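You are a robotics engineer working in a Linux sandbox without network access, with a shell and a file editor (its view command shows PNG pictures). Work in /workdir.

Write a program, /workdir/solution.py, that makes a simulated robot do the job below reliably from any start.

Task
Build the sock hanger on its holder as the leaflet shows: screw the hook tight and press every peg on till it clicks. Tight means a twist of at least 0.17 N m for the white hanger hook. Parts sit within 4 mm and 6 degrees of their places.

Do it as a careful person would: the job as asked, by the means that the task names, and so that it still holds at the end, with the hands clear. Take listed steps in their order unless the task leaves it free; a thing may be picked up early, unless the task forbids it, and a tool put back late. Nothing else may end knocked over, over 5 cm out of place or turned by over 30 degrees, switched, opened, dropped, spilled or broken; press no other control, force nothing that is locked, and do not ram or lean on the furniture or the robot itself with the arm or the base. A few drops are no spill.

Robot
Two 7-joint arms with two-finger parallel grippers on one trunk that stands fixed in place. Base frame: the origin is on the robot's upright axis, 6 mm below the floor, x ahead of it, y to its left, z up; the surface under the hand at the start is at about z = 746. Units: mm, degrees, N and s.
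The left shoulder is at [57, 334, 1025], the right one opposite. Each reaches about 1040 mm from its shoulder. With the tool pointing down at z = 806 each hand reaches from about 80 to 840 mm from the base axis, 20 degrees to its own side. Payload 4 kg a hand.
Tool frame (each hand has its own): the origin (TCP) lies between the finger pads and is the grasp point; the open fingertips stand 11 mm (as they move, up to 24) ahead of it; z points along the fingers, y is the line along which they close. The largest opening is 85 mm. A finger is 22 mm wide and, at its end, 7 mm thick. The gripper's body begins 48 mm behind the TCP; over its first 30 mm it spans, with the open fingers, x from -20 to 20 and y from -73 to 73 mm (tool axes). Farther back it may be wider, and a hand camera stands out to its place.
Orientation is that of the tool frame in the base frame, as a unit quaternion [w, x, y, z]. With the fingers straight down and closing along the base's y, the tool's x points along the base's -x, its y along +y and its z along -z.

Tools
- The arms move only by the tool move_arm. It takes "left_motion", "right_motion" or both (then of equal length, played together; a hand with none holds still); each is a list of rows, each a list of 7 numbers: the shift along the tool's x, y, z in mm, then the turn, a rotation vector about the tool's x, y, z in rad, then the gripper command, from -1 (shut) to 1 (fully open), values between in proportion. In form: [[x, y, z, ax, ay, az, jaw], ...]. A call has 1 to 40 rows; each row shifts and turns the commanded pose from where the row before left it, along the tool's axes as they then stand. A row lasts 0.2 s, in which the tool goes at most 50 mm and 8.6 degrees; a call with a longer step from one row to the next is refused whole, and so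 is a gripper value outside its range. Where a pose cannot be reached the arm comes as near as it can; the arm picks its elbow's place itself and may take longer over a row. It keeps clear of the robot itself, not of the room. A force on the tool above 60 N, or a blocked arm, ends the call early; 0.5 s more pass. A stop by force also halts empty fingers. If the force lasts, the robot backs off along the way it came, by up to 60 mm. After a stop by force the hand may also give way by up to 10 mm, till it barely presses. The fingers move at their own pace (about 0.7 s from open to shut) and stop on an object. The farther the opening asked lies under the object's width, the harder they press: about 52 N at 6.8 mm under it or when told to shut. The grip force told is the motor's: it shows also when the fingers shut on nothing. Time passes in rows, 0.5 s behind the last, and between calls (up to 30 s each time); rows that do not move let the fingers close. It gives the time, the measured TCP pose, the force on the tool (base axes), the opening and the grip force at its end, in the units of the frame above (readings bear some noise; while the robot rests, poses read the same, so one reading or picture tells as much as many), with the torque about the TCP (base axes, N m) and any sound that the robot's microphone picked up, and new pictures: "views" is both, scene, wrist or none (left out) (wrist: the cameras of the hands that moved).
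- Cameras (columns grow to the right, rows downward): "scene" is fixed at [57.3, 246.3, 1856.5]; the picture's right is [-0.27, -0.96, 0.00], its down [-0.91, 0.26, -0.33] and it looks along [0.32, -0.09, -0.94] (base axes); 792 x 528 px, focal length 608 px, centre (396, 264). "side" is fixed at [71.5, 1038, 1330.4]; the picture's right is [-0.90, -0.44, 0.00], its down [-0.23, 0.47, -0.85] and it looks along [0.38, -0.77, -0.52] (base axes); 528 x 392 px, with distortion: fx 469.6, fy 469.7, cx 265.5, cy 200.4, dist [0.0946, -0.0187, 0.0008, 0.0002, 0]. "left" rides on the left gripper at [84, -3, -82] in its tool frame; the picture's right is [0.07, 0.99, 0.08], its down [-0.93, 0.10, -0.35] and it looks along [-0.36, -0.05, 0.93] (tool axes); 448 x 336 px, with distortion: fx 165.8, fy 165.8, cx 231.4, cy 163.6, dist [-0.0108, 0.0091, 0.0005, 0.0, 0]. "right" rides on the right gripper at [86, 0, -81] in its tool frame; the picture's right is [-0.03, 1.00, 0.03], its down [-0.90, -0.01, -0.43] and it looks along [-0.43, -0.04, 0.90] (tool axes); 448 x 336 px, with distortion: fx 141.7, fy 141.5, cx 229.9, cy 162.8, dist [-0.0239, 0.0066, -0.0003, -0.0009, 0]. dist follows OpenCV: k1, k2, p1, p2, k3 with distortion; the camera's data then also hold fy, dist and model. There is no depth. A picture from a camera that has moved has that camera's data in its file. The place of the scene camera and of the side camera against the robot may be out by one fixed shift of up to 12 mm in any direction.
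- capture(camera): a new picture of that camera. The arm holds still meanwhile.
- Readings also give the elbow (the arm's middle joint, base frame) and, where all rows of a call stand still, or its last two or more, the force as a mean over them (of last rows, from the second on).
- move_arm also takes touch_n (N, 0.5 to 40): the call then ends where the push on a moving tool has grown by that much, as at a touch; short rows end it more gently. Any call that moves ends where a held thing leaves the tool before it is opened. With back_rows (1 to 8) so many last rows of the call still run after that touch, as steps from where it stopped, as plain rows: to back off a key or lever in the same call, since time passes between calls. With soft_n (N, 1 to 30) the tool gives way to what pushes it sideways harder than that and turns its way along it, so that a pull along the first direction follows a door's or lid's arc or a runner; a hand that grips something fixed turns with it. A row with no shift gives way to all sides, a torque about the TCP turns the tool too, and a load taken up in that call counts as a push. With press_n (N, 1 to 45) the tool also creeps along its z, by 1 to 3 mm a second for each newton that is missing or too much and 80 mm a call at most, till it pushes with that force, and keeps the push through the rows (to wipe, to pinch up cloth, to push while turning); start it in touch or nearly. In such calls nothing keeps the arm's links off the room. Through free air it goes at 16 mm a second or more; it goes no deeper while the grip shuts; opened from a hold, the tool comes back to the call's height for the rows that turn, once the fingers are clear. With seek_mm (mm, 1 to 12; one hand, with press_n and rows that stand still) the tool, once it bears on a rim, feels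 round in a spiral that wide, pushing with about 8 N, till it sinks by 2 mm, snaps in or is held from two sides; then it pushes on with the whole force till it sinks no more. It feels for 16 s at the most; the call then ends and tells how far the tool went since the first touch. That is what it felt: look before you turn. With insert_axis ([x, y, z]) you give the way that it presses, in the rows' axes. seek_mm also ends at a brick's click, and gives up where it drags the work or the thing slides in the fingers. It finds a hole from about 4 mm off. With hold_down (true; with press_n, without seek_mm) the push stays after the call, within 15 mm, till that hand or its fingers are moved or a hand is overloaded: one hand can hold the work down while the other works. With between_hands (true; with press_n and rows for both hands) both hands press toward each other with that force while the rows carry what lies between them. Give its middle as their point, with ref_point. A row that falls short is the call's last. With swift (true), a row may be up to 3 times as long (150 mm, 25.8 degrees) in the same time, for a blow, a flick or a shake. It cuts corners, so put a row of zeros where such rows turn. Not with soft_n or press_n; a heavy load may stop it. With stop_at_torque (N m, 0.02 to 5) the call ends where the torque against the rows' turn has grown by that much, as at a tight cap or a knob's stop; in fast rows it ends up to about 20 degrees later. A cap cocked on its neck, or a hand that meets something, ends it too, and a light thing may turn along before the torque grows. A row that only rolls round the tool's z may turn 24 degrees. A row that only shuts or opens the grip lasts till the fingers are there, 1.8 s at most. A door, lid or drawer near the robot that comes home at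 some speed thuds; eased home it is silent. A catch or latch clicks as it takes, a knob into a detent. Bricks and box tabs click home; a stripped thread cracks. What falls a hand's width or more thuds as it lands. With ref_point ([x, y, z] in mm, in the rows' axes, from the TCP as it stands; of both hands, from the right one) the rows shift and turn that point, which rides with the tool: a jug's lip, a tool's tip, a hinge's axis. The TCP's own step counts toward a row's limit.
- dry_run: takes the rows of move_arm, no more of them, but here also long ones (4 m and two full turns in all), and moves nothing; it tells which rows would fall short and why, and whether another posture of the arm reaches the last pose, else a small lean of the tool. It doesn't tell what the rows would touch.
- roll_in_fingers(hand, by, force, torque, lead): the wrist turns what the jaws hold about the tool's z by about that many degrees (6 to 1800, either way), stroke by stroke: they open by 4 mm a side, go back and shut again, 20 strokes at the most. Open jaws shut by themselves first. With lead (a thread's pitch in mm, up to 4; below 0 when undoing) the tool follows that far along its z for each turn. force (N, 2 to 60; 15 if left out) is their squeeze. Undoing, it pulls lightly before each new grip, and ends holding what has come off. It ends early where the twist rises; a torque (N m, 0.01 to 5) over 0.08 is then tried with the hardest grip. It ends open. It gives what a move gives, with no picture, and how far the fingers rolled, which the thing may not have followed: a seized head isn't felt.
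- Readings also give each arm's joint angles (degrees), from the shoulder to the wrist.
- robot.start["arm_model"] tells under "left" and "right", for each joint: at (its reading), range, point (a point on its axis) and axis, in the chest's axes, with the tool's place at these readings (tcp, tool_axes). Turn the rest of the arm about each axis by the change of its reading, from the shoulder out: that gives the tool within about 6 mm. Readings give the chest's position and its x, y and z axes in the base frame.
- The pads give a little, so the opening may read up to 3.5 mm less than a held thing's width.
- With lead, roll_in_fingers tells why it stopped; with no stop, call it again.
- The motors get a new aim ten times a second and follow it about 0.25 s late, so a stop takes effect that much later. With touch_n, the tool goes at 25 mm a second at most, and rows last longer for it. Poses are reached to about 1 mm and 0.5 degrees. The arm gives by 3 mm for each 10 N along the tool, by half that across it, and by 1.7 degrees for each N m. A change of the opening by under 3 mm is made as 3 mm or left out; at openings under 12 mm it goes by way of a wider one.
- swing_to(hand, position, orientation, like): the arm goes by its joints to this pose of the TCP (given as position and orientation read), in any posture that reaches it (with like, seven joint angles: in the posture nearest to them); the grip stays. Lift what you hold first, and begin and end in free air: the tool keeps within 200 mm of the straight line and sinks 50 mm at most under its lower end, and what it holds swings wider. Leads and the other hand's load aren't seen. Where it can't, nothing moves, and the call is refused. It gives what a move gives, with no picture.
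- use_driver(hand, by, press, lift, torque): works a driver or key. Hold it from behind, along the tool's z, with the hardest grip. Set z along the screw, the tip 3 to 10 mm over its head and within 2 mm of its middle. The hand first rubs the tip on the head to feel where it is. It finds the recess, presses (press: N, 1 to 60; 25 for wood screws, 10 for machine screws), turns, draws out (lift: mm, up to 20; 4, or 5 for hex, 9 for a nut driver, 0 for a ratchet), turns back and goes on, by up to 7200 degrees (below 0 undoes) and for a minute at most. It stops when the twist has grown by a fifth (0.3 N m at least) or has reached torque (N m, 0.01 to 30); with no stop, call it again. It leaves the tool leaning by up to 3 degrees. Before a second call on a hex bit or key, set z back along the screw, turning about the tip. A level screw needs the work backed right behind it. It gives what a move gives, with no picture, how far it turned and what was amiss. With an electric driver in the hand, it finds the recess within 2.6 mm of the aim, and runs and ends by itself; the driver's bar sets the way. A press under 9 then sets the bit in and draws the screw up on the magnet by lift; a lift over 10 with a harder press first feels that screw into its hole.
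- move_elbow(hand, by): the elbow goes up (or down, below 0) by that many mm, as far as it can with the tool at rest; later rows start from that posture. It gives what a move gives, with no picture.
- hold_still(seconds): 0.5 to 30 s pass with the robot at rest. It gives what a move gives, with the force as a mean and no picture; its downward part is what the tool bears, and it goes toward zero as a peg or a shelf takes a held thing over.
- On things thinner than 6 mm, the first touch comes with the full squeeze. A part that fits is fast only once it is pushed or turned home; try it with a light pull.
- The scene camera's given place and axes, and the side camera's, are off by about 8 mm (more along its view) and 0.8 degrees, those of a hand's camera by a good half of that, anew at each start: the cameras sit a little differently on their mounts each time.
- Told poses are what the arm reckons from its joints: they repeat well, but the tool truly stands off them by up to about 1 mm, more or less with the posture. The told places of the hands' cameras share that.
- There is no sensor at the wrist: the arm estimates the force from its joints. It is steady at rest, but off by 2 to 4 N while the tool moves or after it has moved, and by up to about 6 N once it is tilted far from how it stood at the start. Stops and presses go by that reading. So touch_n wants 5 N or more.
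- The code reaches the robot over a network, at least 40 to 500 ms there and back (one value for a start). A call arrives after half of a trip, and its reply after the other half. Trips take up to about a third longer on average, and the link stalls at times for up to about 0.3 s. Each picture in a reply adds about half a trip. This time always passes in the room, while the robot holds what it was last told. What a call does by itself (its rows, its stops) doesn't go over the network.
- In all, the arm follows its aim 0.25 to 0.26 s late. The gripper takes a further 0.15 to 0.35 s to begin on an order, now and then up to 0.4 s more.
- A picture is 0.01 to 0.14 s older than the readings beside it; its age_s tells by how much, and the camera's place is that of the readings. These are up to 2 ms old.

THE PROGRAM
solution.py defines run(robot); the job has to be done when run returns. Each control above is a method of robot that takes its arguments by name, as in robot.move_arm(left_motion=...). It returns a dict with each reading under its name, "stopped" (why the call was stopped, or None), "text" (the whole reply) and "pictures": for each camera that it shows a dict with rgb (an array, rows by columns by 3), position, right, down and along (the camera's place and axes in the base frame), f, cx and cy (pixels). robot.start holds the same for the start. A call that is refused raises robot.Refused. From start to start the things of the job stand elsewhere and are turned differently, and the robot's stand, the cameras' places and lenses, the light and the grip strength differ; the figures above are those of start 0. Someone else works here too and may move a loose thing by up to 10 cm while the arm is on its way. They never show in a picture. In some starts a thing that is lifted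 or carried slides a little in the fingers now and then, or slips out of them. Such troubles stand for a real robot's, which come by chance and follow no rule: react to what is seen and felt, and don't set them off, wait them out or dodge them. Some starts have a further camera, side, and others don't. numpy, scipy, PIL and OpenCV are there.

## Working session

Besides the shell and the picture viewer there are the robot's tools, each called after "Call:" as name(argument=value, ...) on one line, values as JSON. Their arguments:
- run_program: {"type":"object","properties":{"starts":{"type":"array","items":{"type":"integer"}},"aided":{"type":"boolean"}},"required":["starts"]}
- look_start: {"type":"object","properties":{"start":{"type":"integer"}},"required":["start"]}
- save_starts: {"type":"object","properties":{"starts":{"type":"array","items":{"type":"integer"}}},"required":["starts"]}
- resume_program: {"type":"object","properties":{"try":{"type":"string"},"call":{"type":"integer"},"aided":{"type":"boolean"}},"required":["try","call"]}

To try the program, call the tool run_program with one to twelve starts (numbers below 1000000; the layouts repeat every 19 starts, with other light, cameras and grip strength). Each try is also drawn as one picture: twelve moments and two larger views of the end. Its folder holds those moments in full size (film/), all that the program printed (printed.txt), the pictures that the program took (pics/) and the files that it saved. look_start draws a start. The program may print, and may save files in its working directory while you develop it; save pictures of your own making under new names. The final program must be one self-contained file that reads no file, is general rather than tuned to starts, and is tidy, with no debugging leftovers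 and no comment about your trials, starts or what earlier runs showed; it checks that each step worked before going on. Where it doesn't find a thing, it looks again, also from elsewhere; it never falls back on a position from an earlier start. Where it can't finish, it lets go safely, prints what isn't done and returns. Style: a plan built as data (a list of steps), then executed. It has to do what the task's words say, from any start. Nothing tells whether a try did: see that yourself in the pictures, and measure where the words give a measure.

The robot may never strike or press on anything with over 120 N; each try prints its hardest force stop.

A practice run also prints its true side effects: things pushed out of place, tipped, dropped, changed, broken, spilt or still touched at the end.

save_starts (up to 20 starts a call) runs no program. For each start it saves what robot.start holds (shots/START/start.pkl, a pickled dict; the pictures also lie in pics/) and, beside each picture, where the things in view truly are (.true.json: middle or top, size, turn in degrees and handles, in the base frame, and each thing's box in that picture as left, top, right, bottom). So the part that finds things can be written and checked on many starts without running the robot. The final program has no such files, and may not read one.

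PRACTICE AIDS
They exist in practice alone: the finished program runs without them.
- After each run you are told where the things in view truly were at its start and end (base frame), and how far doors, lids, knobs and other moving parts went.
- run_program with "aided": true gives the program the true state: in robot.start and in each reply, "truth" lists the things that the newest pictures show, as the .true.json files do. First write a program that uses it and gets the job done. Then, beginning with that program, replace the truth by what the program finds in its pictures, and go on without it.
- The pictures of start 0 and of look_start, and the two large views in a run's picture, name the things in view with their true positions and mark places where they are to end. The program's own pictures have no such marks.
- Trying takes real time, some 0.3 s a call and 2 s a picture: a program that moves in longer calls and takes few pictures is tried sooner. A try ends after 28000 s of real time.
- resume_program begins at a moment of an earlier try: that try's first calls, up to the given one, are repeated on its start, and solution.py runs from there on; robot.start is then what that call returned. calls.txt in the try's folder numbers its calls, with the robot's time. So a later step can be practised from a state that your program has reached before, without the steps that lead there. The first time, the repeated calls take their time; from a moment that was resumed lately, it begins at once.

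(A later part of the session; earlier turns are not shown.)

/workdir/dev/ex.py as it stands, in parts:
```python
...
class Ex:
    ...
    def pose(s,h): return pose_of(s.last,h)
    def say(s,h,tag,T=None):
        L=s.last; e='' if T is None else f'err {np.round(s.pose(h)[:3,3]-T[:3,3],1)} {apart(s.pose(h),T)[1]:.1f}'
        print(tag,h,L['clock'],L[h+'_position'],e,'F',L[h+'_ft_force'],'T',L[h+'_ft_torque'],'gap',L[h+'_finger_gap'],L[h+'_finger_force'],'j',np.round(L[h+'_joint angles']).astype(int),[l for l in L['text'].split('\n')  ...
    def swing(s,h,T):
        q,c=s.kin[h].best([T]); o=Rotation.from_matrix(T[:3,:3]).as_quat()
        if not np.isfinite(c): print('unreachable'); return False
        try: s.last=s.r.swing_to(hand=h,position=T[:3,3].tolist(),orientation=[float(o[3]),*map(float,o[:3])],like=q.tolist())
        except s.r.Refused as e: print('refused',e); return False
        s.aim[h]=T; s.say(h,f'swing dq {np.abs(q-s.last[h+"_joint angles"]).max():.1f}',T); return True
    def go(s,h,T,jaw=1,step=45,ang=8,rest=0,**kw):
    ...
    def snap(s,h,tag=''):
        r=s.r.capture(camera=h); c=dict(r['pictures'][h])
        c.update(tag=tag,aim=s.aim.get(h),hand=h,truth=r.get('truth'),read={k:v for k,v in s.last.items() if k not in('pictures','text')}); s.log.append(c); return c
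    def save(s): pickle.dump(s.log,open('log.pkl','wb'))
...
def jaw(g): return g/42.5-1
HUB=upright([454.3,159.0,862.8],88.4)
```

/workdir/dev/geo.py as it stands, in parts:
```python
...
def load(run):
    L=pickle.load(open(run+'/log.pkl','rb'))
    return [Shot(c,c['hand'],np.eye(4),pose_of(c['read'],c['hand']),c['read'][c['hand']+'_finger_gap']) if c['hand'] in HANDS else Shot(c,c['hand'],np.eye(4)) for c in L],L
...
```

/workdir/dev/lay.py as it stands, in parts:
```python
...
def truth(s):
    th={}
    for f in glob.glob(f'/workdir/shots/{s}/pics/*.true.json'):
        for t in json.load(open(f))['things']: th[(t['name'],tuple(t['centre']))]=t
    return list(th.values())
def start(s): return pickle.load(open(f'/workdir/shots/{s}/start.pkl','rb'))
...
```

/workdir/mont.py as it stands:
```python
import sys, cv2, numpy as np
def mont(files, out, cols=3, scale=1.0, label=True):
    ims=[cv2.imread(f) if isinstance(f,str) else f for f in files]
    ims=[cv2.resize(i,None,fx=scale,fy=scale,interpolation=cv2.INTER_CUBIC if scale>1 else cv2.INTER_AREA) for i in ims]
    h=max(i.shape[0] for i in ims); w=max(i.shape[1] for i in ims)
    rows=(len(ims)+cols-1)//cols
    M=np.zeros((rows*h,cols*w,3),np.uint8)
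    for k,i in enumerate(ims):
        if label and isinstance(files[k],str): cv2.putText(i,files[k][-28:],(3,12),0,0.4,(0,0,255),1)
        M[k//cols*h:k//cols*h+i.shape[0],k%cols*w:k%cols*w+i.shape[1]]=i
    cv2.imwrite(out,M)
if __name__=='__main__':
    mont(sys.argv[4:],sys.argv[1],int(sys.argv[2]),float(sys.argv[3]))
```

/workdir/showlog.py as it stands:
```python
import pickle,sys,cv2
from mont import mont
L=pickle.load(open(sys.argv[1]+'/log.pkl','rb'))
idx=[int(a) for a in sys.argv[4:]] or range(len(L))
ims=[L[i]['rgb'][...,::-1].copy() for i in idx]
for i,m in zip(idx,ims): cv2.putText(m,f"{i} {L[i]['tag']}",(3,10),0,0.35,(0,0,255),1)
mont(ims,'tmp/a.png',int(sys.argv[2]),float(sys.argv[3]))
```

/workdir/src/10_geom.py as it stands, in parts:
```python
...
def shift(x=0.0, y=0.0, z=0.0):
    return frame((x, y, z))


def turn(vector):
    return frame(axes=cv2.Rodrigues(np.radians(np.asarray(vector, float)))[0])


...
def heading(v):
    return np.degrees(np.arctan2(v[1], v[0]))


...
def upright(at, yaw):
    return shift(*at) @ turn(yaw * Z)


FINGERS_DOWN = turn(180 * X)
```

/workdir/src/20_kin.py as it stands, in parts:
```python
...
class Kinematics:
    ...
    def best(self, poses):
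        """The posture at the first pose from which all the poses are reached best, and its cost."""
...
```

```bash
cd /workdir; sed 's/ j \[[^]]*\] / /; s/ left / /' runs/006_start0/out.txt | cut -c1-330 | awk '/HOOK/{f=1} f|| /\[\]$/==0' | grep -v "np.float"; cat > tmp/k.py <<'E'
import sys; sys.path[:0]=['dev','.']
from lay import *
for s in (0,19,38,57,1,20,11,30,13,32):
    T=truth(s); print(s,[(t['centre'],t['yaw'],t['tilt']) for t in T if 'hook' in t['name']],[(t['centre'],t['yaw'],t['size'][0]) for t in T if 'arm' in t['name']][:2],set(t['tilt'] for t in T),list(start(s)['pictures']))
E
python3 tmp/k.py; python3 showlog.py runs/006_start0 3 1.2 2 3 13 14 15 18
```

```text
go 21.9 [592.3, 252.9, 815.0] err [ 4.3 -3.8 41.5] 4.0 F [0.5, 0.8, 3.9] T [-0.26, 0.3, -0.05] gap 35.6 0.4 ['stops so far: 1, the hardest at 68 N', 'stopped in row 3 (left hand): the force on the tool passed its limit at 68 N (the readings are from after the stop); the commanded pose is now the measured one']
go 22.9 [592.3, 251.2, 811.6] err [ 4.3 -5.5 38.1] 5.1 F [0.6, -1.2, -1.9] T [0.03, 0.23, -0.01] gap 0.0 2.8 ['stops so far: 2, the hardest at 78 N', 'stopped in row 1 (left hand): the force on the tool passed its limit at 78 N (the readings are from after the stop); the commanded pose is now the measured one']
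go 24.1 [587.1, 256.6, 946.4] err [-0.9 -0.1  2.9] 1.6 F [0.7, 1.1, 0.0] T [-0.05, 0.08, -0.07] gap 0.0 41.9 ['stops so far: 2, the hardest at 78 N']
swing dq 0.6 26.0 [505.7, 126.8, 938.2] err [-0.2 -0.1  0.2] 0.4 F [0.3, 1.7, 0.2] T [-0.13, 0.13, -0.07] gap 0.0 41.8 ['stops so far: 2, the hardest at 78 N']
go 27.4 [505.8, 126.6, 894.1] err [-0.1 -0.3  0.1] 0.4 F [0.6, 0.0, 0.3] T [0.08, 0.17, -0.01] gap 0.0 42.1 ['stops so far: 2, the hardest at 78 N']
go 29.9 [505.5, 126.5, 867.0] err [-0.4 -0.4  0. ] 0.4 F [1.2, 0.0, -0.3] T [-0.01, 0.23, 0.15] gap 0.0 42.1 ['stops so far: 2, the hardest at 78 N']
rel [-0.11131622 -0.54512254 -1.01204013]
go 31.3 [505.8, 127.0, 867.3] err [-0.1  0.1  0.3] 0.2 F [1.4, 0.2, 1.2] T [-0.06, 0.2, 0.12] gap 29.9 0.0 ['stops so far: 2, the hardest at 78 N']
go 32.4 [505.7, 127.3, 947.2] err [-0.2  0.4  0.2] 0.2 F [0.2, 2.1, 0.2] T [-0.32, 0.02, -0.06] gap 29.9 0.0 ['stops so far: 2, the hardest at 78 N']
swing dq 3.7 35.5 [287.3, 200.6, 944.0] err [ 0.3 -0.5  0.5] 0.2 F [0.4, 1.9, -0.6] T [-0.17, 0.08, -0.05] gap 29.9 0.0 ['stops so far: 2, the hardest at 78 N']
go 36.8 [286.4, 201.4, 803.3] err [-0.6  0.3 -0.2] 0.2 F [0.0, 2.0, 0.4] T [-0.15, 0.1, 0.2] gap 34.9 0.0 ['stops so far: 2, the hardest at 78 N']
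go 38.0 [286.4, 201.1, 773.1] err [-0.6  0.  -0.4] 0.1 F [0.9, 1.0, 0.6] T [-0.13, 0.26, 0.13] gap 34.9 0.1 ['stops so far: 2, the hardest at 78 N']
go 39.4 [286.4, 201.1, 773.1] err [-0.6  0.  -0.4] 0.1 F [0.9, 1.0, 0.5] T [-0.14, 0.26, 0.13] gap 8.3 52.0 ['stops so far: 2, the hardest at 78 N']
go 40.7 [287.1, 201.5, 944.1] err [0.1 0.4 0.6] 0.1 F [-0.3, 0.7, -0.6] T [-0.12, -0.11, -0.18] gap 8.3 52.2 ['stops so far: 2, the hardest at 78 N']
swing dq 0.4 42.9 [452.8, 98.6, 938.4] err [0.2 0.5 0.4] 0.3 F [0.4, 1.5, 0.0] T [-0.31, 0.16, 0.04] gap 8.3 52.2 ['stops so far: 2, the hardest at 78 N']
go 44.3 [452.5, 96.8, 893.8] err [-0.1 -0.1 -0.2] 0.2 F [0.2, 1.6, -0.5] T [-0.16, 0.05, 0.21] gap 8.3 51.5 ['stops so far: 2, the hardest at 78 N']
go 46.7 [452.6, 97.4, 867.3] err [0.  0.5 0.3] 0.2 F [0.2, 1.4, 1.5] T [-0.18, 0.13, 0.19] gap 8.3 51.6 ['stops so far: 2, the hardest at 78 N']
rel [ 0.68541328  0.10689485 -0.64147755]
go 48.0 [452.6, 96.4, 867.3] err [ 0.  -0.5  0.3] 0.2 F [0.3, 1.1, 0.1] T [-0.17, 0.22, 0.17] gap 30.2 0.1 ['stops so far: 2, the hardest at 78 N']
go 49.0 [453.1, 97.0, 947.1] err [0.5 0.1 0.1] 0.2 F [0.1, 0.4, 1.1] T [-0.11, 0.02, -0.17] gap 30.2 0.0 ['stops so far: 2, the hardest at 78 N']
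swing dq 1.9 51.9 [366.5, 395.0, 943.4] err [-0.1  0.3 -0.1] 0.2 F [-0.3, 1.0, 0.5] T [-0.05, -0.11, 0.04] gap 30.2 0.2 ['stops so far: 2, the hardest at 78 N']
go 53.4 [366.4, 394.3, 803.0] err [-0.2 -0.4 -0.5] 0.1 F [0.4, 0.6, 0.7] T [-0.03, 0.05, 0.07] gap 35.3 0.1 ['stops so far: 2, the hardest at 78 N']
go 54.6 [366.4, 394.4, 773.4] err [-0.2 -0.3 -0.1] 0.1 F [-0.5, 1.7, 0.6] T [-0.26, -0.09, 0.11] gap 35.3 0.1 ['stops so far: 2, the hardest at 78 N']
go 55.9 [366.4, 394.4, 773.6] err [-0.2 -0.3  0.1] 0.2 F [-0.7, 1.5, 0.6] T [-0.24, -0.1, 0.09] gap 8.3 51.8 ['stops so far: 2, the hardest at 78 N']
go 57.3 [366.5, 395.2, 944.3] err [-0.1  0.5  0.8] 0.3 F [0.0, 0.3, 0.0] T [-0.02, 0.01, -0.11] gap 8.3 51.9 ['stops so far: 2, the hardest at 78 N']
swing dq 0.7 72.8 [508.0, 187.7, 937.6] err [ 0.4  0.2 -0.4] 0.3 F [0.6, 1.6, -0.5] T [-0.37, 0.21, -0.11] gap 8.3 52.0 ['stops so far: 2, the hardest at 78 N']
go 74.1 [506.7, 188.5, 893.7] err [-0.3 -0.1 -0.3] 0.2 F [0.8, 1.6, 0.2] T [-0.07, 0.07, 0.01] gap 8.3 51.4 ['stops so far: 2, the hardest at 78 N']
go 76.4 [507.3, 188.2, 877.8] err [ 0.3 -0.4 10.8] 0.4 F [0.0, 0.5, 0.4] T [0.24, -0.04, 0.14] gap 8.3 51.8 ['stops so far: 2, the hardest at 78 N', "stopped in row 8 (left hand): the force on the tool changed by as much as was asked; the commanded pose now lies on the row's line, as far along as the tool got"]
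rel [0.11972064 0.55323224 9.69792967]
go 81.7 [506.2, 187.0, 871.5] err [-1.1 -1.2 -6.3] 4.8 F [0.6, 1.1, -0.4] T [-0.18, 0.12, 0.01] gap 8.3 51.8 ['the left tool went since the first touch: [-0.9, -0.9, -5.6]', 'stops so far: 2, the hardest at 78 N', 'stopped in row 5 (left hand): it sank and bears again, or is held from two sides; the commanded pose is now the mea
rel [ 1.02767656 -0.28742656  0.00258874]
go 83.1 [506.1, 187.2, 871.6] err [-0.1  0.2  0.1] 0.0 F [0.5, 1.2, -0.5] T [-0.17, 0.12, 0.01] gap 30.2 0.0 ['stops so far: 2, the hardest at 78 N']
go 84.1 [505.8, 187.9, 952.3] err [-0.4  0.9  0.8] 0.1 F [0.1, 1.1, 0.3] T [0.01, 0.1, -0.07] gap 30.2 0.1 ['stops so far: 2, the hardest at 78 N']
swing dq 3.4 91.2 [362.6, 344.5, 943.1] err [ 0.2  0.5 -0.4] 0.1 F [0.2, 0.8, 1.3] T [-0.09, 0.16, 0.04] gap 30.2 0.1 ['stops so far: 2, the hardest at 78 N']
go 92.6 [362.0, 343.9, 803.5] err [-0.4 -0.1  0. ] 0.2 F [0.2, 0.7, 1.4] T [0.08, 0.05, 0.01] gap 35.6 0.1 ['stops so far: 2, the hardest at 78 N']
go 93.8 [361.9, 343.7, 773.1] err [-0.5 -0.3 -0.4] 0.2 F [1.3, 0.2, 1.6] T [0.01, 0.24, 0.24] gap 35.6 0.0 ['stops so far: 2, the hardest at 78 N']
go 95.1 [362.1, 343.7, 773.1] err [-0.3 -0.3 -0.4] 0.2 F [1.1, 0.1, 2.4] T [0.03, 0.16, 0.23] gap 8.3 51.9 ['stops so far: 2, the hardest at 78 N']
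go 96.7 [361.6, 344.1, 943.9] err [-0.8  0.1  0.4] 0.2 F [0.9, 1.0, 0.6] T [-0.02, 0.17, -0.08] gap 8.3 52.0 ['stops so far: 2, the hardest at 78 N']
swing dq 0.5 98.5 [402.7, 190.1, 937.7] err [ 0.  -0.4 -0.3] 0.2 F [-0.1, 0.4, 0.2] T [-0.05, 0.15, -0.03] gap 8.3 52.4 ['stops so far: 2, the hardest at 78 N']
go 99.9 [403.3, 189.7, 893.5] err [-0.4 -0.1 -0.5] 0.1 F [0.6, 1.2, 2.0] T [-0.2, 0.08, 0.06] gap 8.3 51.1 ['stops so far: 2, the hardest at 78 N']
go 102.3 [403.6, 190.1, 868.9] err [-0.1  0.3  1.9] 0.8 F [-1.8, 2.0, 6.4] T [-0.03, 0.58, 0.14] gap 8.3 52.0 ['stops so far: 2, the hardest at 78 N']
rel [-0.55933071 -0.19675328  0.29124706]
go 104.0 [403.6, 190.1, 868.8] err [-0.1  0.3  1.8] 0.9 F [0.8, 0.9, 0.6] T [-0.17, 0.2, 0.1] gap 30.2 0.0 ['stops so far: 2, the hardest at 78 N']
go 105.0 [403.8, 190.0, 947.6] err [0.1 0.2 0.6] 0.2 F [1.4, 0.2, -0.3] T [-0.02, 0.11, -0.16] gap 30.2 0.0 ['stops so far: 2, the hardest at 78 N']
swing dq 1.1 113.3 [622.8, 331.3, 943.8] err [0.  0.4 0.3] 0.3 F [1.4, 1.8, 1.0] T [-0.34, 0.04, 0.11] gap 30.2 0.1 ['stops so far: 2, the hardest at 78 N']
go 114.7 [623.3, 330.6, 803.2] err [ 0.5 -0.3 -0.3] 0.3 F [1.1, 1.8, 1.1] T [-0.26, 0.21, 0.04] gap 35.6 0.1 ['stops so far: 2, the hardest at 78 N']
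go 115.8 [622.4, 330.7, 773.2] err [-0.4 -0.2 -0.3] 0.3 F [0.8, 0.7, 0.5] T [0.04, 0.06, 0.18] gap 35.3 0.0 ['stops so far: 2, the hardest at 78 N']
go 117.2 [622.5, 330.7, 773.1] err [-0.3 -0.2 -0.4] 0.3 F [0.8, 0.7, 0.5] T [0.04, 0.07, 0.17] gap 8.3 51.5 ['stops so far: 2, the hardest at 78 N']
go 119.3 [622.8, 330.9, 943.2] err [ 0.  -0.  -0.3] 0.3 F [1.2, 1.9, 0.3] T [-0.2, 0.23, -0.05] gap 8.3 51.6 ['stops so far: 2, the hardest at 78 N']
swing dq 0.9 131.0 [401.8, 130.4, 937.1] err [ 0.8  0.5 -0.9] 0.1 F [0.9, 1.6, -0.2] T [-0.08, 0.17, 0.09] gap 8.3 52.0 ['stops so far: 2, the hardest at 78 N']
go 133.1 [399.4, 128.4, 893.9] err [ 0.2 -0.5 -0.1] 0.1 F [0.2, 0.8, 0.4] T [-0.11, -0.05, 0.11] gap 8.3 51.7 ['stops so far: 2, the hardest at 78 N']
go 134.8 [400.5, 128.5, 888.8] err [ 1.3 -0.4 21.8] 0.5 F [-0.2, 2.5, 1.7] T [-0.25, 0.15, 0.03] gap 8.3 51.8 ['stops so far: 2, the hardest at 78 N', "stopped in row 5 (left hand): the force on the tool changed by as much as was asked; the commanded pose now lies on the row's line, as far along as the tool got"]
rel [ 0.86359848  0.91167678 21.14735876]
go 142.5 [402.0, 129.0, 867.2] err [  1.5   0.5 -21.6] 0.9 F [0.9, 1.0, 1.0] T [-0.14, 0.23, 0.08] gap 8.3 51.5 ['the left tool went since the first touch: [1.6, 0.2, 0.0]', 'stops so far: 2, the hardest at 78 N', 'stopped in row 5 (left hand): it sank and bears again, or is held from two sides; the commanded pose is now the mea
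rel [-0.42664322  0.62590351 -0.85650245]
go 143.8 [402.5, 130.0, 867.2] err [0.5 1.  0. ] 0.0 F [0.7, 0.0, 0.0] T [-0.02, 0.17, 0.06] gap 30.2 0.1 ['stops so far: 2, the hardest at 78 N']
go 144.7 [402.5, 129.1, 946.8] err [ 0.5  0.1 -0.4] 0.3 F [0.5, 2.0, 0.5] T [-0.31, 0.01, -0.2] gap 30.2 0.1 ['stops so far: 2, the hardest at 78 N']
swing dq 1.2 154.8 [597.5, 423.1, 944.1] err [0.4 0.5 0.6] 0.2 F [0.3, 1.5, 0.8] T [-0.24, -0.16, 0.04] gap 30.2 0.1 ['stops so far: 2, the hardest at 78 N']
go 156.2 [598.0, 422.8, 803.6] err [0.9 0.2 0.1] 0.3 F [0.8, 0.9, 0.7] T [-0.26, 0.18, -0.04] gap 35.3 0.1 ['stops so far: 2, the hardest at 78 N']
go 157.4 [597.6, 422.2, 773.4] err [ 0.5 -0.4 -0.1] 0.3 F [1.5, 1.9, 0.7] T [-0.22, 0.2, 0.06] gap 35.3 0.0 ['stops so far: 2, the hardest at 78 N']
go 158.7 [597.6, 422.2, 773.5] err [ 0.5 -0.4  0. ] 0.3 F [1.6, 1.8, 0.8] T [-0.19, 0.2, 0.07] gap 8.3 51.8 ['stops so far: 2, the hardest at 78 N']
go 160.8 [597.2, 422.2, 942.8] err [ 0.1 -0.4 -0.7] 0.1 F [0.4, 1.1, 0.2] T [-0.17, 0.0, 0.06] gap 8.3 51.5 ['stops so far: 2, the hardest at 78 N']
swing dq 0.4 164.2 [456.2, 219.2, 937.6] err [ 0.2 -0.1 -0.4] 0.3 F [1.2, 1.4, -0.2] T [-0.07, 0.29, 0.02] gap 8.3 51.5 ['stops so far: 2, the hardest at 78 N']
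go 166.3 [457.8, 218.9, 893.6] err [-0.2 -0.3 -0.4] 0.3 F [0.9, 1.0, -0.3] T [-0.17, 0.1, 0.07] gap 8.3 51.8 ['stops so far: 2, the hardest at 78 N']
go 167.8 [459.1, 218.4, 890.4] err [ 1.1 -0.8 23.4] 0.5 F [0.5, 1.3, 1.1] T [-0.26, 0.17, 0.0] gap 8.3 51.5 ['stops so far: 2, the hardest at 78 N', "stopped in row 4 (left hand): the force on the tool changed by as much as was asked; the commanded pose now lies on the row's line, as far along as the tool got"]
rel [-0.98093607 -3.17600507 22.6950407 ]
go 172.4 [456.9, 219.6, 867.6] err [ -2.2   1.2 -22.8] 0.6 F [1.1, 0.2, 0.7] T [0.09, 0.21, 0.17] gap 8.3 51.9 ['the left tool went since the first touch: [-1.9, 0.8, -22.7]', 'stops so far: 2, the hardest at 78 N', 'stopped in row 5 (left hand): it sank and bears again, or is held from two sides; the commanded pose is now the m
rel [ 0.34876078 -0.56804098 -0.39787397]
go 173.6 [456.9, 219.6, 867.6] err [0. 0. 0.] 0.0 F [1.3, 0.2, 0.1] T [0.07, 0.22, 0.2] gap 30.2 0.0 ['stops so far: 2, the hardest at 78 N']
go 174.7 [456.8, 219.7, 947.7] err [-0.1  0.1  0.1] 0.2 F [2.0, 0.7, 0.3] T [-0.12, 0.32, -0.24] gap 30.2 0.0 ['stops so far: 2, the hardest at 78 N']
HOOK
swing dq 0.7 179.9 [350.3, 623.5, 977.5] err [-0.3 -0.4  0. ] 0.4 F [0.8, -0.8, -1.0] T [0.16, 0.11, -0.12] gap 30.2 0.1 ['stops so far: 2, the hardest at 78 N']
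go 181.4 [362.2, 642.8, 840.5] err [-0.2 -0.3 -0. ] 0.3 F [-0.1, -0.8, 0.0] T [0.08, 0.12, 0.06] gap 40.3 0.1 ['stops so far: 2, the hardest at 78 N']
go 183.1 [350.2, 623.5, 807.4] err [-0.4 -0.4 -0.1] 0.2 F [0.7, -1.1, -1.3] T [0.04, 0.35, 0.16] gap 40.3 0.0 ['stops so far: 2, the hardest at 78 N']
go 184.5 [350.2, 623.5, 807.6] err [-0.4 -0.4  0.1] 0.2 F [0.7, -1.0, -1.2] T [0.06, 0.35, 0.17] gap 8.3 51.6 ['stops so far: 2, the hardest at 78 N']
go 186.3 [350.1, 623.4, 1028.4] err [-0.5 -0.5  0.9] 0.0 F [0.3, -0.1, 0.1] T [0.04, 0.19, -0.02] gap 8.3 51.8 ['stops so far: 2, the hardest at 78 N']
swing dq 0.5 198.4 [463.6, 189.8, 1031.7] err [ 0.  -0.   0.4] 0.3 F [-0.2, -0.9, 0.1] T [0.31, 0.18, -0.05] gap 8.3 52.1 ['stops so far: 2, the hardest at 78 N']
go 199.8 [463.7, 189.7, 985.4] err [ 0.1 -0.1  0.1] 0.3 F [0.3, -1.1, 0.4] T [0.2, 0.09, 0.15] gap 8.3 51.8 ['stops so far: 2, the hardest at 78 N']
go 202.9 [463.5, 189.9, 969.3] err [-0.1  0.1  6. ] 0.3 F [1.0, 0.2, -0.9] T [-0.04, 0.18, 0.09] gap 8.3 51.1 ['stops so far: 2, the hardest at 78 N', "stopped in row 11 (left hand): the force on the tool changed by as much as was asked; the commanded pose now lies on the row's line, as far along as the tool got"]
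rel [-0.18768152  0.30173949  7.90621189]
go 204.2 [463.5, 189.9, 969.3] err [0. 0. 0.] 0.0 F [1.0, 0.0, -1.2] T [-0.05, 0.21, 0.1] gap 40.0 0.1 ['stops so far: 2, the hardest at 78 N']
go 205.7 [476.3, 231.4, 994.3] err [ 0.6 -0.  -0.1] 0.0 F [0.6, 0.6, -2.8] T [-0.34, 0.04, -0.17] gap 40.0 0.2 ['stops so far: 2, the hardest at 78 N']
0 [([327.0, 585.0, 778.0], 58.0, 94)] [([283.0, 176.0, 757.0], -99.0, 135.0), ([337.0, 344.0, 757.0], 180.0, 135.0)] {0, 94} ['scene', 'right', 'left', 'side']
19 [([329.0, 588.0, 778.0], 58.0, 94)] [([283.0, 176.0, 757.0], -99.0, 135.0), ([336.0, 345.0, 757.0], 180.0, 135.0)] {0, 94} ['scene', 'right', 'left', 'side']
38 [([328.0, 587.0, 778.0], 58.0, 94)] [([283.0, 176.0, 757.0], -99.0, 135.0), ([337.0, 344.0, 757.0], 180.0, 135.0)] {0, 94} ['scene', 'right', 'left', 'side']
57 [([328.0, 587.0, 778.0], 58.0, 94)] [([283.0, 176.0, 757.0], -99.0, 135.0), ([337.0, 344.0, 757.0], 180.0, 135.0)] {0, 94} ['scene', 'right', 'left', 'side']
1 [([703.0, -226.0, 781.0], -95.0, 94)] [([552.0, 155.0, 761.0], 10.0, 130.0), ([485.0, 271.0, 761.0], 25.0, 130.0)] {0, 94} ['scene', 'right', 'left', 'side']
20 [([703.0, -226.0, 781.0], -95.0, 94)] [([552.0, 155.0, 761.0], 10.0, 130.0), ([485.0, 270.0, 761.0], 25.0, 130.0)] {0, 94} ['scene', 'right', 'left', 'side']
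11 [([537.0, 423.0, 794.0], -52.0, 0)] [([412.0, 274.0, 750.0], -60.0, 134.0), ([440.0, 455.0, 750.0], 45.0, 134.0)] {0} ['scene', 'right', 'left', 'side']
30 [([537.0, 424.0, 794.0], -52.0, 0)] [([411.0, 274.0, 750.0], -60.0, 134.0), ([440.0, 455.0, 750.0], 45.0, 134.0)] {0} ['scene', 'right', 'left', 'side']
13 [([665.0, -378.0, 777.0], -108.0, 94)] [([489.0, 55.0, 757.0], -21.0, 125.0), ([505.0, 115.0, 757.0], 3.0, 125.0)] {0, 94} ['scene', 'right', 'left', 'side']
32 [([665.0, -378.0, 777.0], -108.0, 94)] [([489.0, 55.0, 757.0], -21.0, 125.0), ([505.0, 115.0, 757.0], 3.0, 125.0)] {0, 94} ['scene', 'right', 'left', 'side']
```

View /workdir/tmp/a.png

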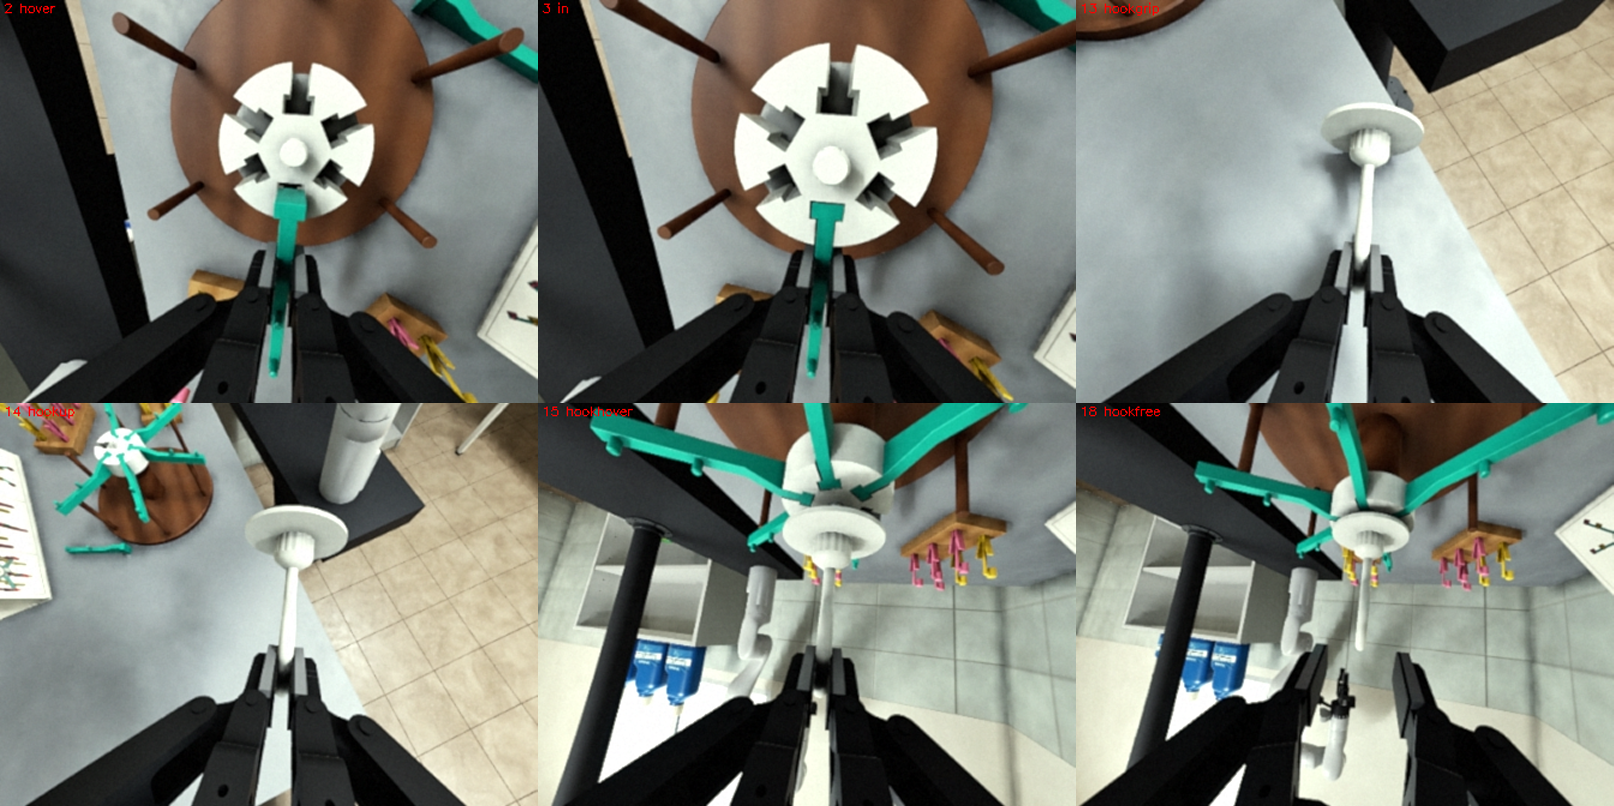

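```bash
cd /workdir
python3 - <<'E'
s=open('dev/ex.py').read()
s=s.replace("'chest','clock'))]","'chest','clock','stops so'))]").replace("[l for l in L['text']","[l[:120] for l in L['text']")
open('dev/ex.py','w').write(s)
E
cat > dev/e6.py <<'E'
def run(robot):
    b=Ex(robot); h='left'
    H=shift(0,-.3,0)@HUB
    G=shift(z=106.3+11)@FINGERS_DOWN
    b.go(h,shift(z=80)@b.aim[h],jaw(40))
    z=8.5; yaw=73.4
    def at(yaw,z): return upright(H[:3,3]+[0,0,z],yaw)@G
    for stroke in range(8):
        c=[(b.kin[h].best([at(y-a,z) for a in (0,60,120,180)])[1],y) for y in(yaw,yaw+180)]; y=min(c)[1]
        if stroke==0: b.swing(h,at(y,z+35))
        else:
            b.go(h,at(y-90,z+35),jaw(40),ang=23);b.go(h,at(y,z+35),jaw(40),ang=23)
        b.snap(h,'top')
        b.go(h,at(y,z),jaw(40),step=15); b.go(h,at(y,z),-1)
        for a in range(30,181,30):
            b.go(h,at(y-a,z-1-a/360*3),-1,ang=6,stop_at_torque=0.2)
            if b.last['stopped']: break
        if b.last['stopped']: break
        z-=1.5
        b.go(h,b.aim[h],jaw(40)); b.go(h,at(y-180,z+35),jaw(40))
    print('yaw',heading(b.pose(h)[:3,0])); b.snap(h,'tight')
    for i in range(14):
        b.go(h,b.aim[h]@turn(4*Z),-1,ang=2,rest=2); print('yaw',heading(b.pose(h)[:3,0]))
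    b.save()
E
cat src/10_geom.py src/20_kin.py dev/ex.py dev/e6.py > solution.py
```

```text
(no output)
```

Call:
resume_program(try="006_start0", call=93, aided=true)

```text
start 0: the program ran to its end; ended at 333 s after 90 calls; force stops 2, the hardest at 78 N; side effects: hanger top is still touched; picture: runs/008_start0/film.png
truly, at the start (base frame, mm): teal hanger arm middle [283.0, 176.0, 757.0], turned -99.0 degrees; teal hanger arm middle [337.0, 344.0, 757.0], turned 180.0 degrees; teal hanger arm middle [392.0, 396.0, 757.0], turned 3.0 degrees; teal hanger arm middle [648.0, 334.0, 757.0], turned 7.0 degrees; teal hanger arm middle [611.0, 246.0, 757.0], turned -25.0 degrees; teal hanger arm middle [609.0, 445.0, 757.0], turned 62.0 degrees; white hanger hook middle [327.0, 585.0, 778.0], turned 58.0 degrees; yellow sock peg middle [653.0, -97.0, 794.0], turned -119.0 degrees; yellow sock peg middle [399.0, -66.0, 794.0], turned -101.0 degrees; yellow sock peg middle [337.0, -108.0, 794.0], turned -101.0 degrees; yellow sock peg middle [379.0, -170.0, 794.0], turned -101.0 degrees; yellow sock peg middle [628.0, -144.0, 794.0], turned -119.0 degrees; yellow sock peg middle [347.0, -56.0, 794.0], turned -101.0 degrees; pink sock peg middle [607.0, -72.0, 794.0], turned -119.0 degrees; pink sock peg middle [389.0, -118.0, 794.0], turned -101.0 degrees; pink sock peg middle [581.0, -119.0, 794.0], turned -119.0 degrees
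truly, at the end (base frame, mm): teal hanger arm middle [439.0, 74.0, 851.0], turned -100.0 degrees; teal hanger arm middle [389.0, 214.0, 851.0], turned 140.0 degrees; teal hanger arm middle [535.0, 188.0, 851.0], turned 20.0 degrees; teal hanger arm middle [373.0, 130.0, 851.0], turned -160.0 degrees; teal hanger arm middle [611.0, 246.0, 757.0], turned -25.0 degrees; teal hanger arm middle [469.0, 243.0, 851.0], turned 80.0 degrees; white hanger hook middle [454.0, 159.0, 919.0], turned 129.0 degrees; yellow sock peg middle [653.0, -97.0, 794.0], turned -119.0 degrees; yellow sock peg middle [399.0, -66.0, 794.0], turned -101.0 degrees; yellow sock peg middle [337.0, -108.0, 794.0], turned -101.0 degrees; yellow sock peg middle [379.0, -170.0, 794.0], turned -101.0 degrees; yellow sock peg middle [628.0, -144.0, 794.0], turned -119.0 degrees; yellow sock peg middle [347.0, -56.0, 794.0], turned -101.0 degrees; pink sock peg middle [607.0, -72.0, 794.0], turned -119.0 degrees; pink sock peg middle [389.0, -118.0, 794.0], turned -101.0 degrees; pink sock peg middle [581.0, -119.0, 794.0], turned -119.0 degrees
```

```bash
cd /workdir; cat > short.sh <<'E'
sed -E 's/ j \[[^]]*\] / /; s/ (left|right) / /; s/^(go|swing[^[]*) ?([0-9.]+) \[[^]]*\]/\2/; s/\[\]$//; s/stopped in row//' $1
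E
sh short.sh runs/008_start0/out.txt | grep "gap 8\|yaw\|gap 9" | awk 'NR<9 || NR>24' | cut -c1-200 | paste -s | sed 's/\tyaw/ yaw/g; s/\t/\n/g' | cut -c1-190
```

```text
212.7 err [ 0.  -0.2 -0.2] 0.2 F [0.6, 0.9, 0.5] T [-0.1, 0.08, 0.07] gap 8.3 51.6 
214.3 err [-0.1 -0.1  0.9] 0.1 F [0.5, 2.6, 3.4] T [-0.32, 0.26, 0.15] gap 8.3 51.4 
215.8 err [ 0.2 -0.1  0.9] 0.2 F [-0.8, 1.4, 3.7] T [-0.15, 0.06, 0.08] gap 8.3 51.9 
217.4 err [-0.1  0.   0.9] 0.4 F [0.4, 1.1, 3.6] T [-0.09, 0.16, -0.05] gap 8.3 51.7 
219.3 err [-0.2  0.   0.8] 0.1 F [1.1, 1.6, 4.5] T [-0.14, 0.2, -0.03] gap 8.3 52.1 
220.9 err [0.  0.  0.9] 0.2 F [-0.2, 1.6, 3.8] T [-0.14, 0.17, -0.03] gap 8.3 51.6 
223.1 err [-0.1  0.2  0.8] 0.4 F [-0.2, 0.4, 0.2] T [0.0, 0.01, -0.05] gap 8.3 51.3 
231.7 err [ 0.  -0.4  0.6] 0.1 F [0.4, 1.4, 0.5] T [-0.11, 0.07, 0.16] gap 8.3 51.9 
274.4 err [0.2 0.2 2.6] 0.2 F [0.6, 1.2, 1.8] T [0.04, 0.03, 0.13] gap 8.3 52.0 
275.9 err [ 0.1 -0.1  2.5] 0.2 F [1.1, 0.8, 1.9] T [-0.14, 0.25, -0.03] gap 8.3 51.4 
277.9 err [ 0.  -0.2  2.6] 0.1 F [0.8, 1.3, 0.4] T [-0.1, 0.32, -0.01] gap 8.3 51.5 
279.6 err [-0.5 -0.4  2.3] 0.2 F [1.6, 1.5, 0.5] T [-0.21, 0.17, -0.09] gap 8.3 51.9 
288.5 err [0.1 0.6 2.7] 0.1 F [0.9, 1.8, 0.1] T [-0.23, 0.18, 0.04] gap 8.3 51.9 
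290.0 err [ 0.  -0.2  3.8] 0.3 F [0.8, 2.3, 3.1] T [-0.18, 0.07, 0.13] gap 8.3 52.3 
291.6 err [ 0.2 -0.2  3.7] 0.3 F [-0.4, 2.1, 4.0] T [-0.28, -0.13, -0.09] gap 8.3 51.4 
293.6 err [ 0.5 -0.3  3.6] 0.2 F [0.6, 2.4, 3.0] T [-0.05, 0.13, -0.01] gap 8.3 52.0 
295.1 err [ 0.5 -0.8  3.6] 0.5 F [0.3, 2.1, 4.7] T [-0.21, 0.08, 0.02] gap 8.3 52.0 
296.7 err [ 0.2 -0.8  3.6] 0.3 F [-0.8, 1.4, 4.1] T [-0.07, 0.01, -0.01] gap 8.3 51.9 
298.5 err [-0.3 -0.4  3.5] 0.2 F [0.2, 0.7, 3.3] T [-0.2, 0.17, -0.01] gap 8.3 52.1 
307.3 err [ 0.3 -0.2  3.2] 0.1 F [0.5, 2.0, 0.6] T [-0.27, 0.11, 0.1] gap 8.3 52.1 
308.9 err [ 0.2 -0.1  4.2] 0.1 F [0.9, 1.5, 3.1] T [-0.08, 0.15, 0.01] gap 8.3 51.6 
310.4 err [-0.1 -0.3  3.8] 0.1 F [0.0, 2.5, 4.3] T [-0.44, -0.05, 0.08] gap 8.3 51.5 
312.0 err [-0.1 -0.3  3.9] 0.2 F [0.9, 1.6, 4.0] T [-0.12, 0.08, -0.08] gap 8.3 51.8 
313.1 err [-0.3 -0.6  4. ] 22.3 F [0.9, 2.6, 0.6] T [-0.31, 0.25, 0.01] gap 8.3 51.7 [' 3 (left hand): the torque grew by the amount asked; the commanded pose is now the measured one'] yaw -
314.7 err [0.1 0.5 0. ] 0.3 F [0.2, 0.9, 0.9] T [-0.05, 0.13, 0.15] gap 8.3 51.5  yaw -28.127965374145646
316.3 err [ 0.1  0.5 -0.1] 0.6 F [1.0, 1.5, 0.7] T [-0.17, 0.25, 0.06] gap 8.3 52.0  yaw -31.796478335787732
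317.7 err [ 0.1  0.6 -0.1] 0.3 F [1.1, 2.1, -0.1] T [-0.22, 0.22, 0.18] gap 8.3 51.9  yaw -36.10918873936618
319.3 err [ 0.1  0.6 -0.2] 0.5 F [1.0, 1.3, 1.3] T [-0.19, 0.19, 0.16] gap 8.3 51.2  yaw -39.87816151195591
320.6 err [ 0.1  0.6 -0.2] 0.6 F [1.1, 1.5, 0.9] T [-0.12, 0.29, 0.12] gap 8.3 51.9  yaw -43.794347619918284
322.0 err [-0.2  1.  -0.1] 1.2 F [-0.2, 1.0, 0.9] T [-0.22, 0.01, 0.54] gap 8.6 51.9  yaw -47.18005830257912
323.4 err [-0.2  0.9 -0.1] 1.8 F [1.6, 0.9, 1.0] T [-0.21, 0.26, 0.8] gap 9.4 51.6  yaw -50.567033161465986 yaw -54.41182726258258 yaw -57.797443736326635 yaw -62.005325317011746 yaw -65.663
```

```bash
cd /workdir; sh short.sh runs/008_start0/out.txt | grep -v yaw | tail -8 | cut -c1-170; ls runs/008_start0/film | tail -3; python3 - <<'E'
import cv2,pickle,glob
from mont import mont
L=pickle.load(open('runs/008_start0/log.pkl','rb'))
f=cv2.imread('runs/008_start0/film.png'); print(f.shape)
mont([L[0]['rgb'][...,::-1],L[7]['rgb'][...,::-1],L[8]['rgb'][...,::-1]],'tmp/a.png',3,1.2)
a=cv2.imread('tmp/a.png'); g=f[int(f.shape[0]*.55):]; g=cv2.resize(g,(a.shape[1],int(g.shape[0]*a.shape[1]/g.shape[1])))
cv2.imwrite('tmp/a.png',cv2.vconcat([a,g]))
E
```

```text
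323.4 err [-0.2  0.9 -0.1] 1.8 F [1.6, 0.9, 1.0] T [-0.21, 0.26, 0.8] gap 9.4 51.6 
324.7 err [-0.2  0.9  0. ] 2.0 F [0.7, -0.6, 0.5] T [0.05, 0.05, 1.0] gap 10.4 51.3 
326.1 err [-0.1  0.9  0. ] 2.6 F [1.1, 0.5, -0.1] T [-0.12, 0.26, 1.23] gap 11.5 51.6 
327.5 err [-0.1  0.8  0.1] 2.4 F [-0.6, 0.6, 0.8] T [-0.29, -0.04, 1.25] gap 13.3 51.8 
329.0 err [-0.1  0.8  0.1] 2.7 F [-0.5, 0.7, 0.6] T [-0.23, 0.05, 1.38] gap 14.8 50.8 
330.4 err [-0.1  0.7  0.2] 2.9 F [0.1, 0.8, 0.4] T [-0.38, 0.08, 1.51] gap 15.8 51.8 
331.8 err [-0.1  0.7  0.1] 3.2 F [0.0, 1.0, 0.6] T [-0.28, 0.07, 1.77] gap 17.6 51.9 
333.1 err [-0.1  0.7  0. ] 3.7 F [-0.6, -0.6, 1.0] T [0.01, -0.05, 1.88] gap 19.1 51.8 
09_249s.png
10_294s.png
11_333s.png
(1000, 1280, 3)Traceback (most recent call last):
  File "<stdin>", line 5, in <module>
IndexError: list index out of range
```

View /workdir/tmp/a.png

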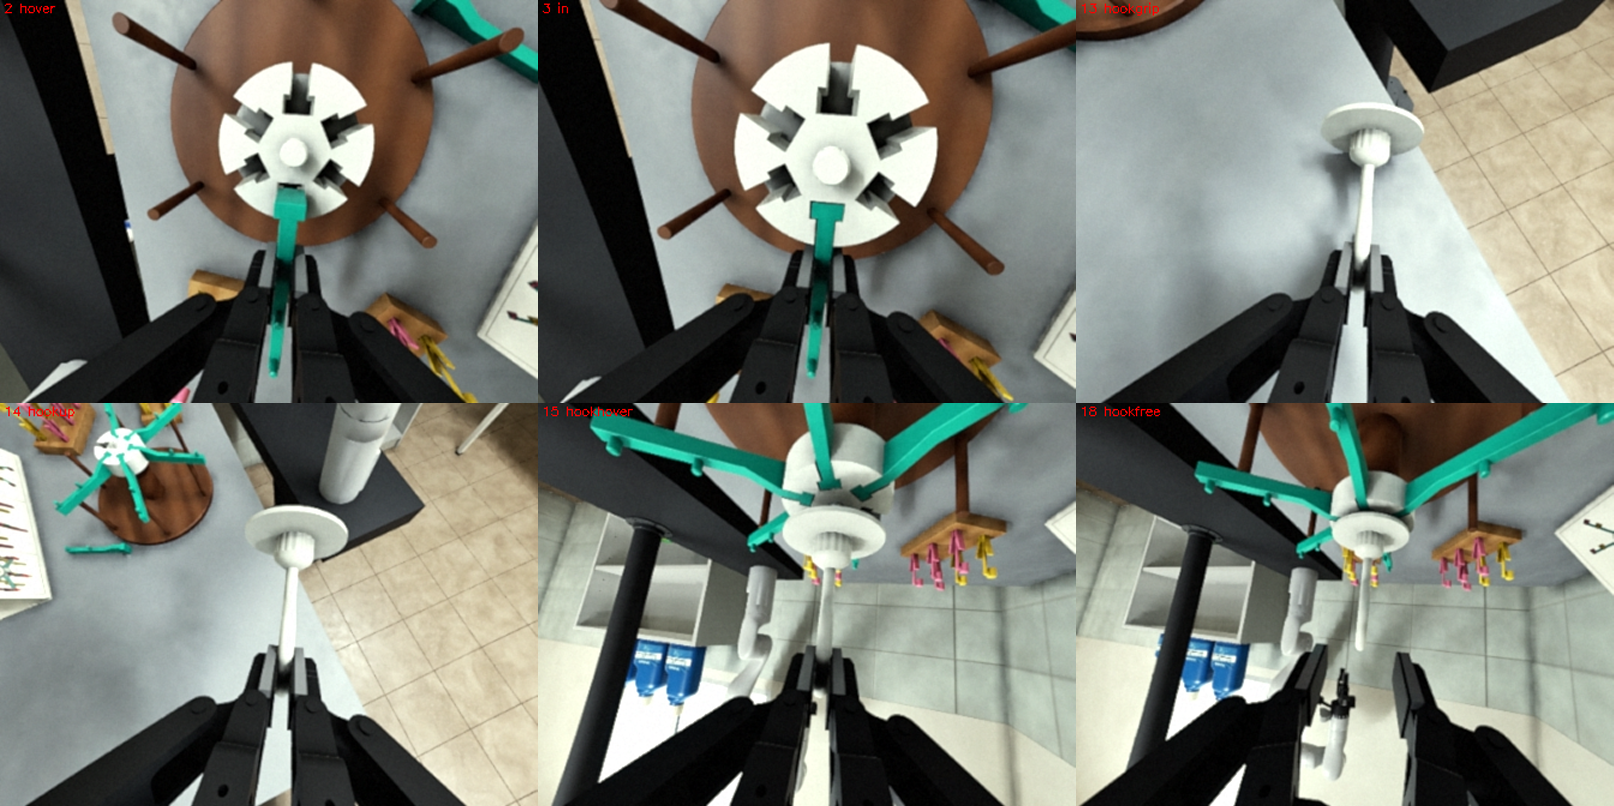

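```bash
cd /workdir; python3 - <<'E'
import cv2,pickle,glob
from mont import mont
L=pickle.load(open('runs/008_start0/log.pkl','rb')); print(len(L))
for c in L: print([(t['centre'],t['yaw'],t['foot_top_z']) for t in c['truth'] if 'hook' in t['name']],[t['yaw'] for t in c['truth'] if 'arm' in t['name']])
f=cv2.imread('runs/008_start0/film.png')
mont([L[0]['rgb'][...,::-1],L[-2]['rgb'][...,::-1],L[-1]['rgb'][...,::-1]],'tmp/a.png',3,1.0)
a=cv2.imread('tmp/a.png'); g=f[int(f.shape[0]*.55):]; g=cv2.resize(g,(a.shape[1],int(g.shape[0]*a.shape[1]/g.shape[1])))
cv2.imwrite('tmp/a.png',cv2.vconcat([a,g]))
E
```

```text
7
[([454.0, 159.0, 927.0], 73.0, [872.0, 983.0])] [-91.0, 149.0, 29.0, -151.0, -25.0, 88.0]
[([454.0, 159.0, 926.0], -107.0, [870.0, 981.0])] [-92.0, 148.0, 28.0, -152.0, -25.0, 88.0]
[([454.0, 159.0, 924.0], 74.0, [868.0, 979.0])] [-92.0, 148.0, 28.0, -152.0, -25.0, 88.0]
[([454.0, 159.0, 922.0], -106.0, [867.0, 978.0])] [-92.0, 148.0, 28.0, -152.0, -25.0, 88.0]
[([454.0, 159.0, 921.0], 74.0, [865.0, 976.0])] [-92.0, 148.0, 28.0, -152.0, -25.0, 88.0]
[([454.0, 159.0, 919.0], -107.0, [864.0, 975.0])] [-92.0, 148.0, 28.0, -152.0, -25.0, 88.0]
[([454.0, 159.0, 919.0], 156.0, [863.0, 974.0])] [-93.0, 147.0, 27.0, -153.0, -25.0, 87.0]
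```

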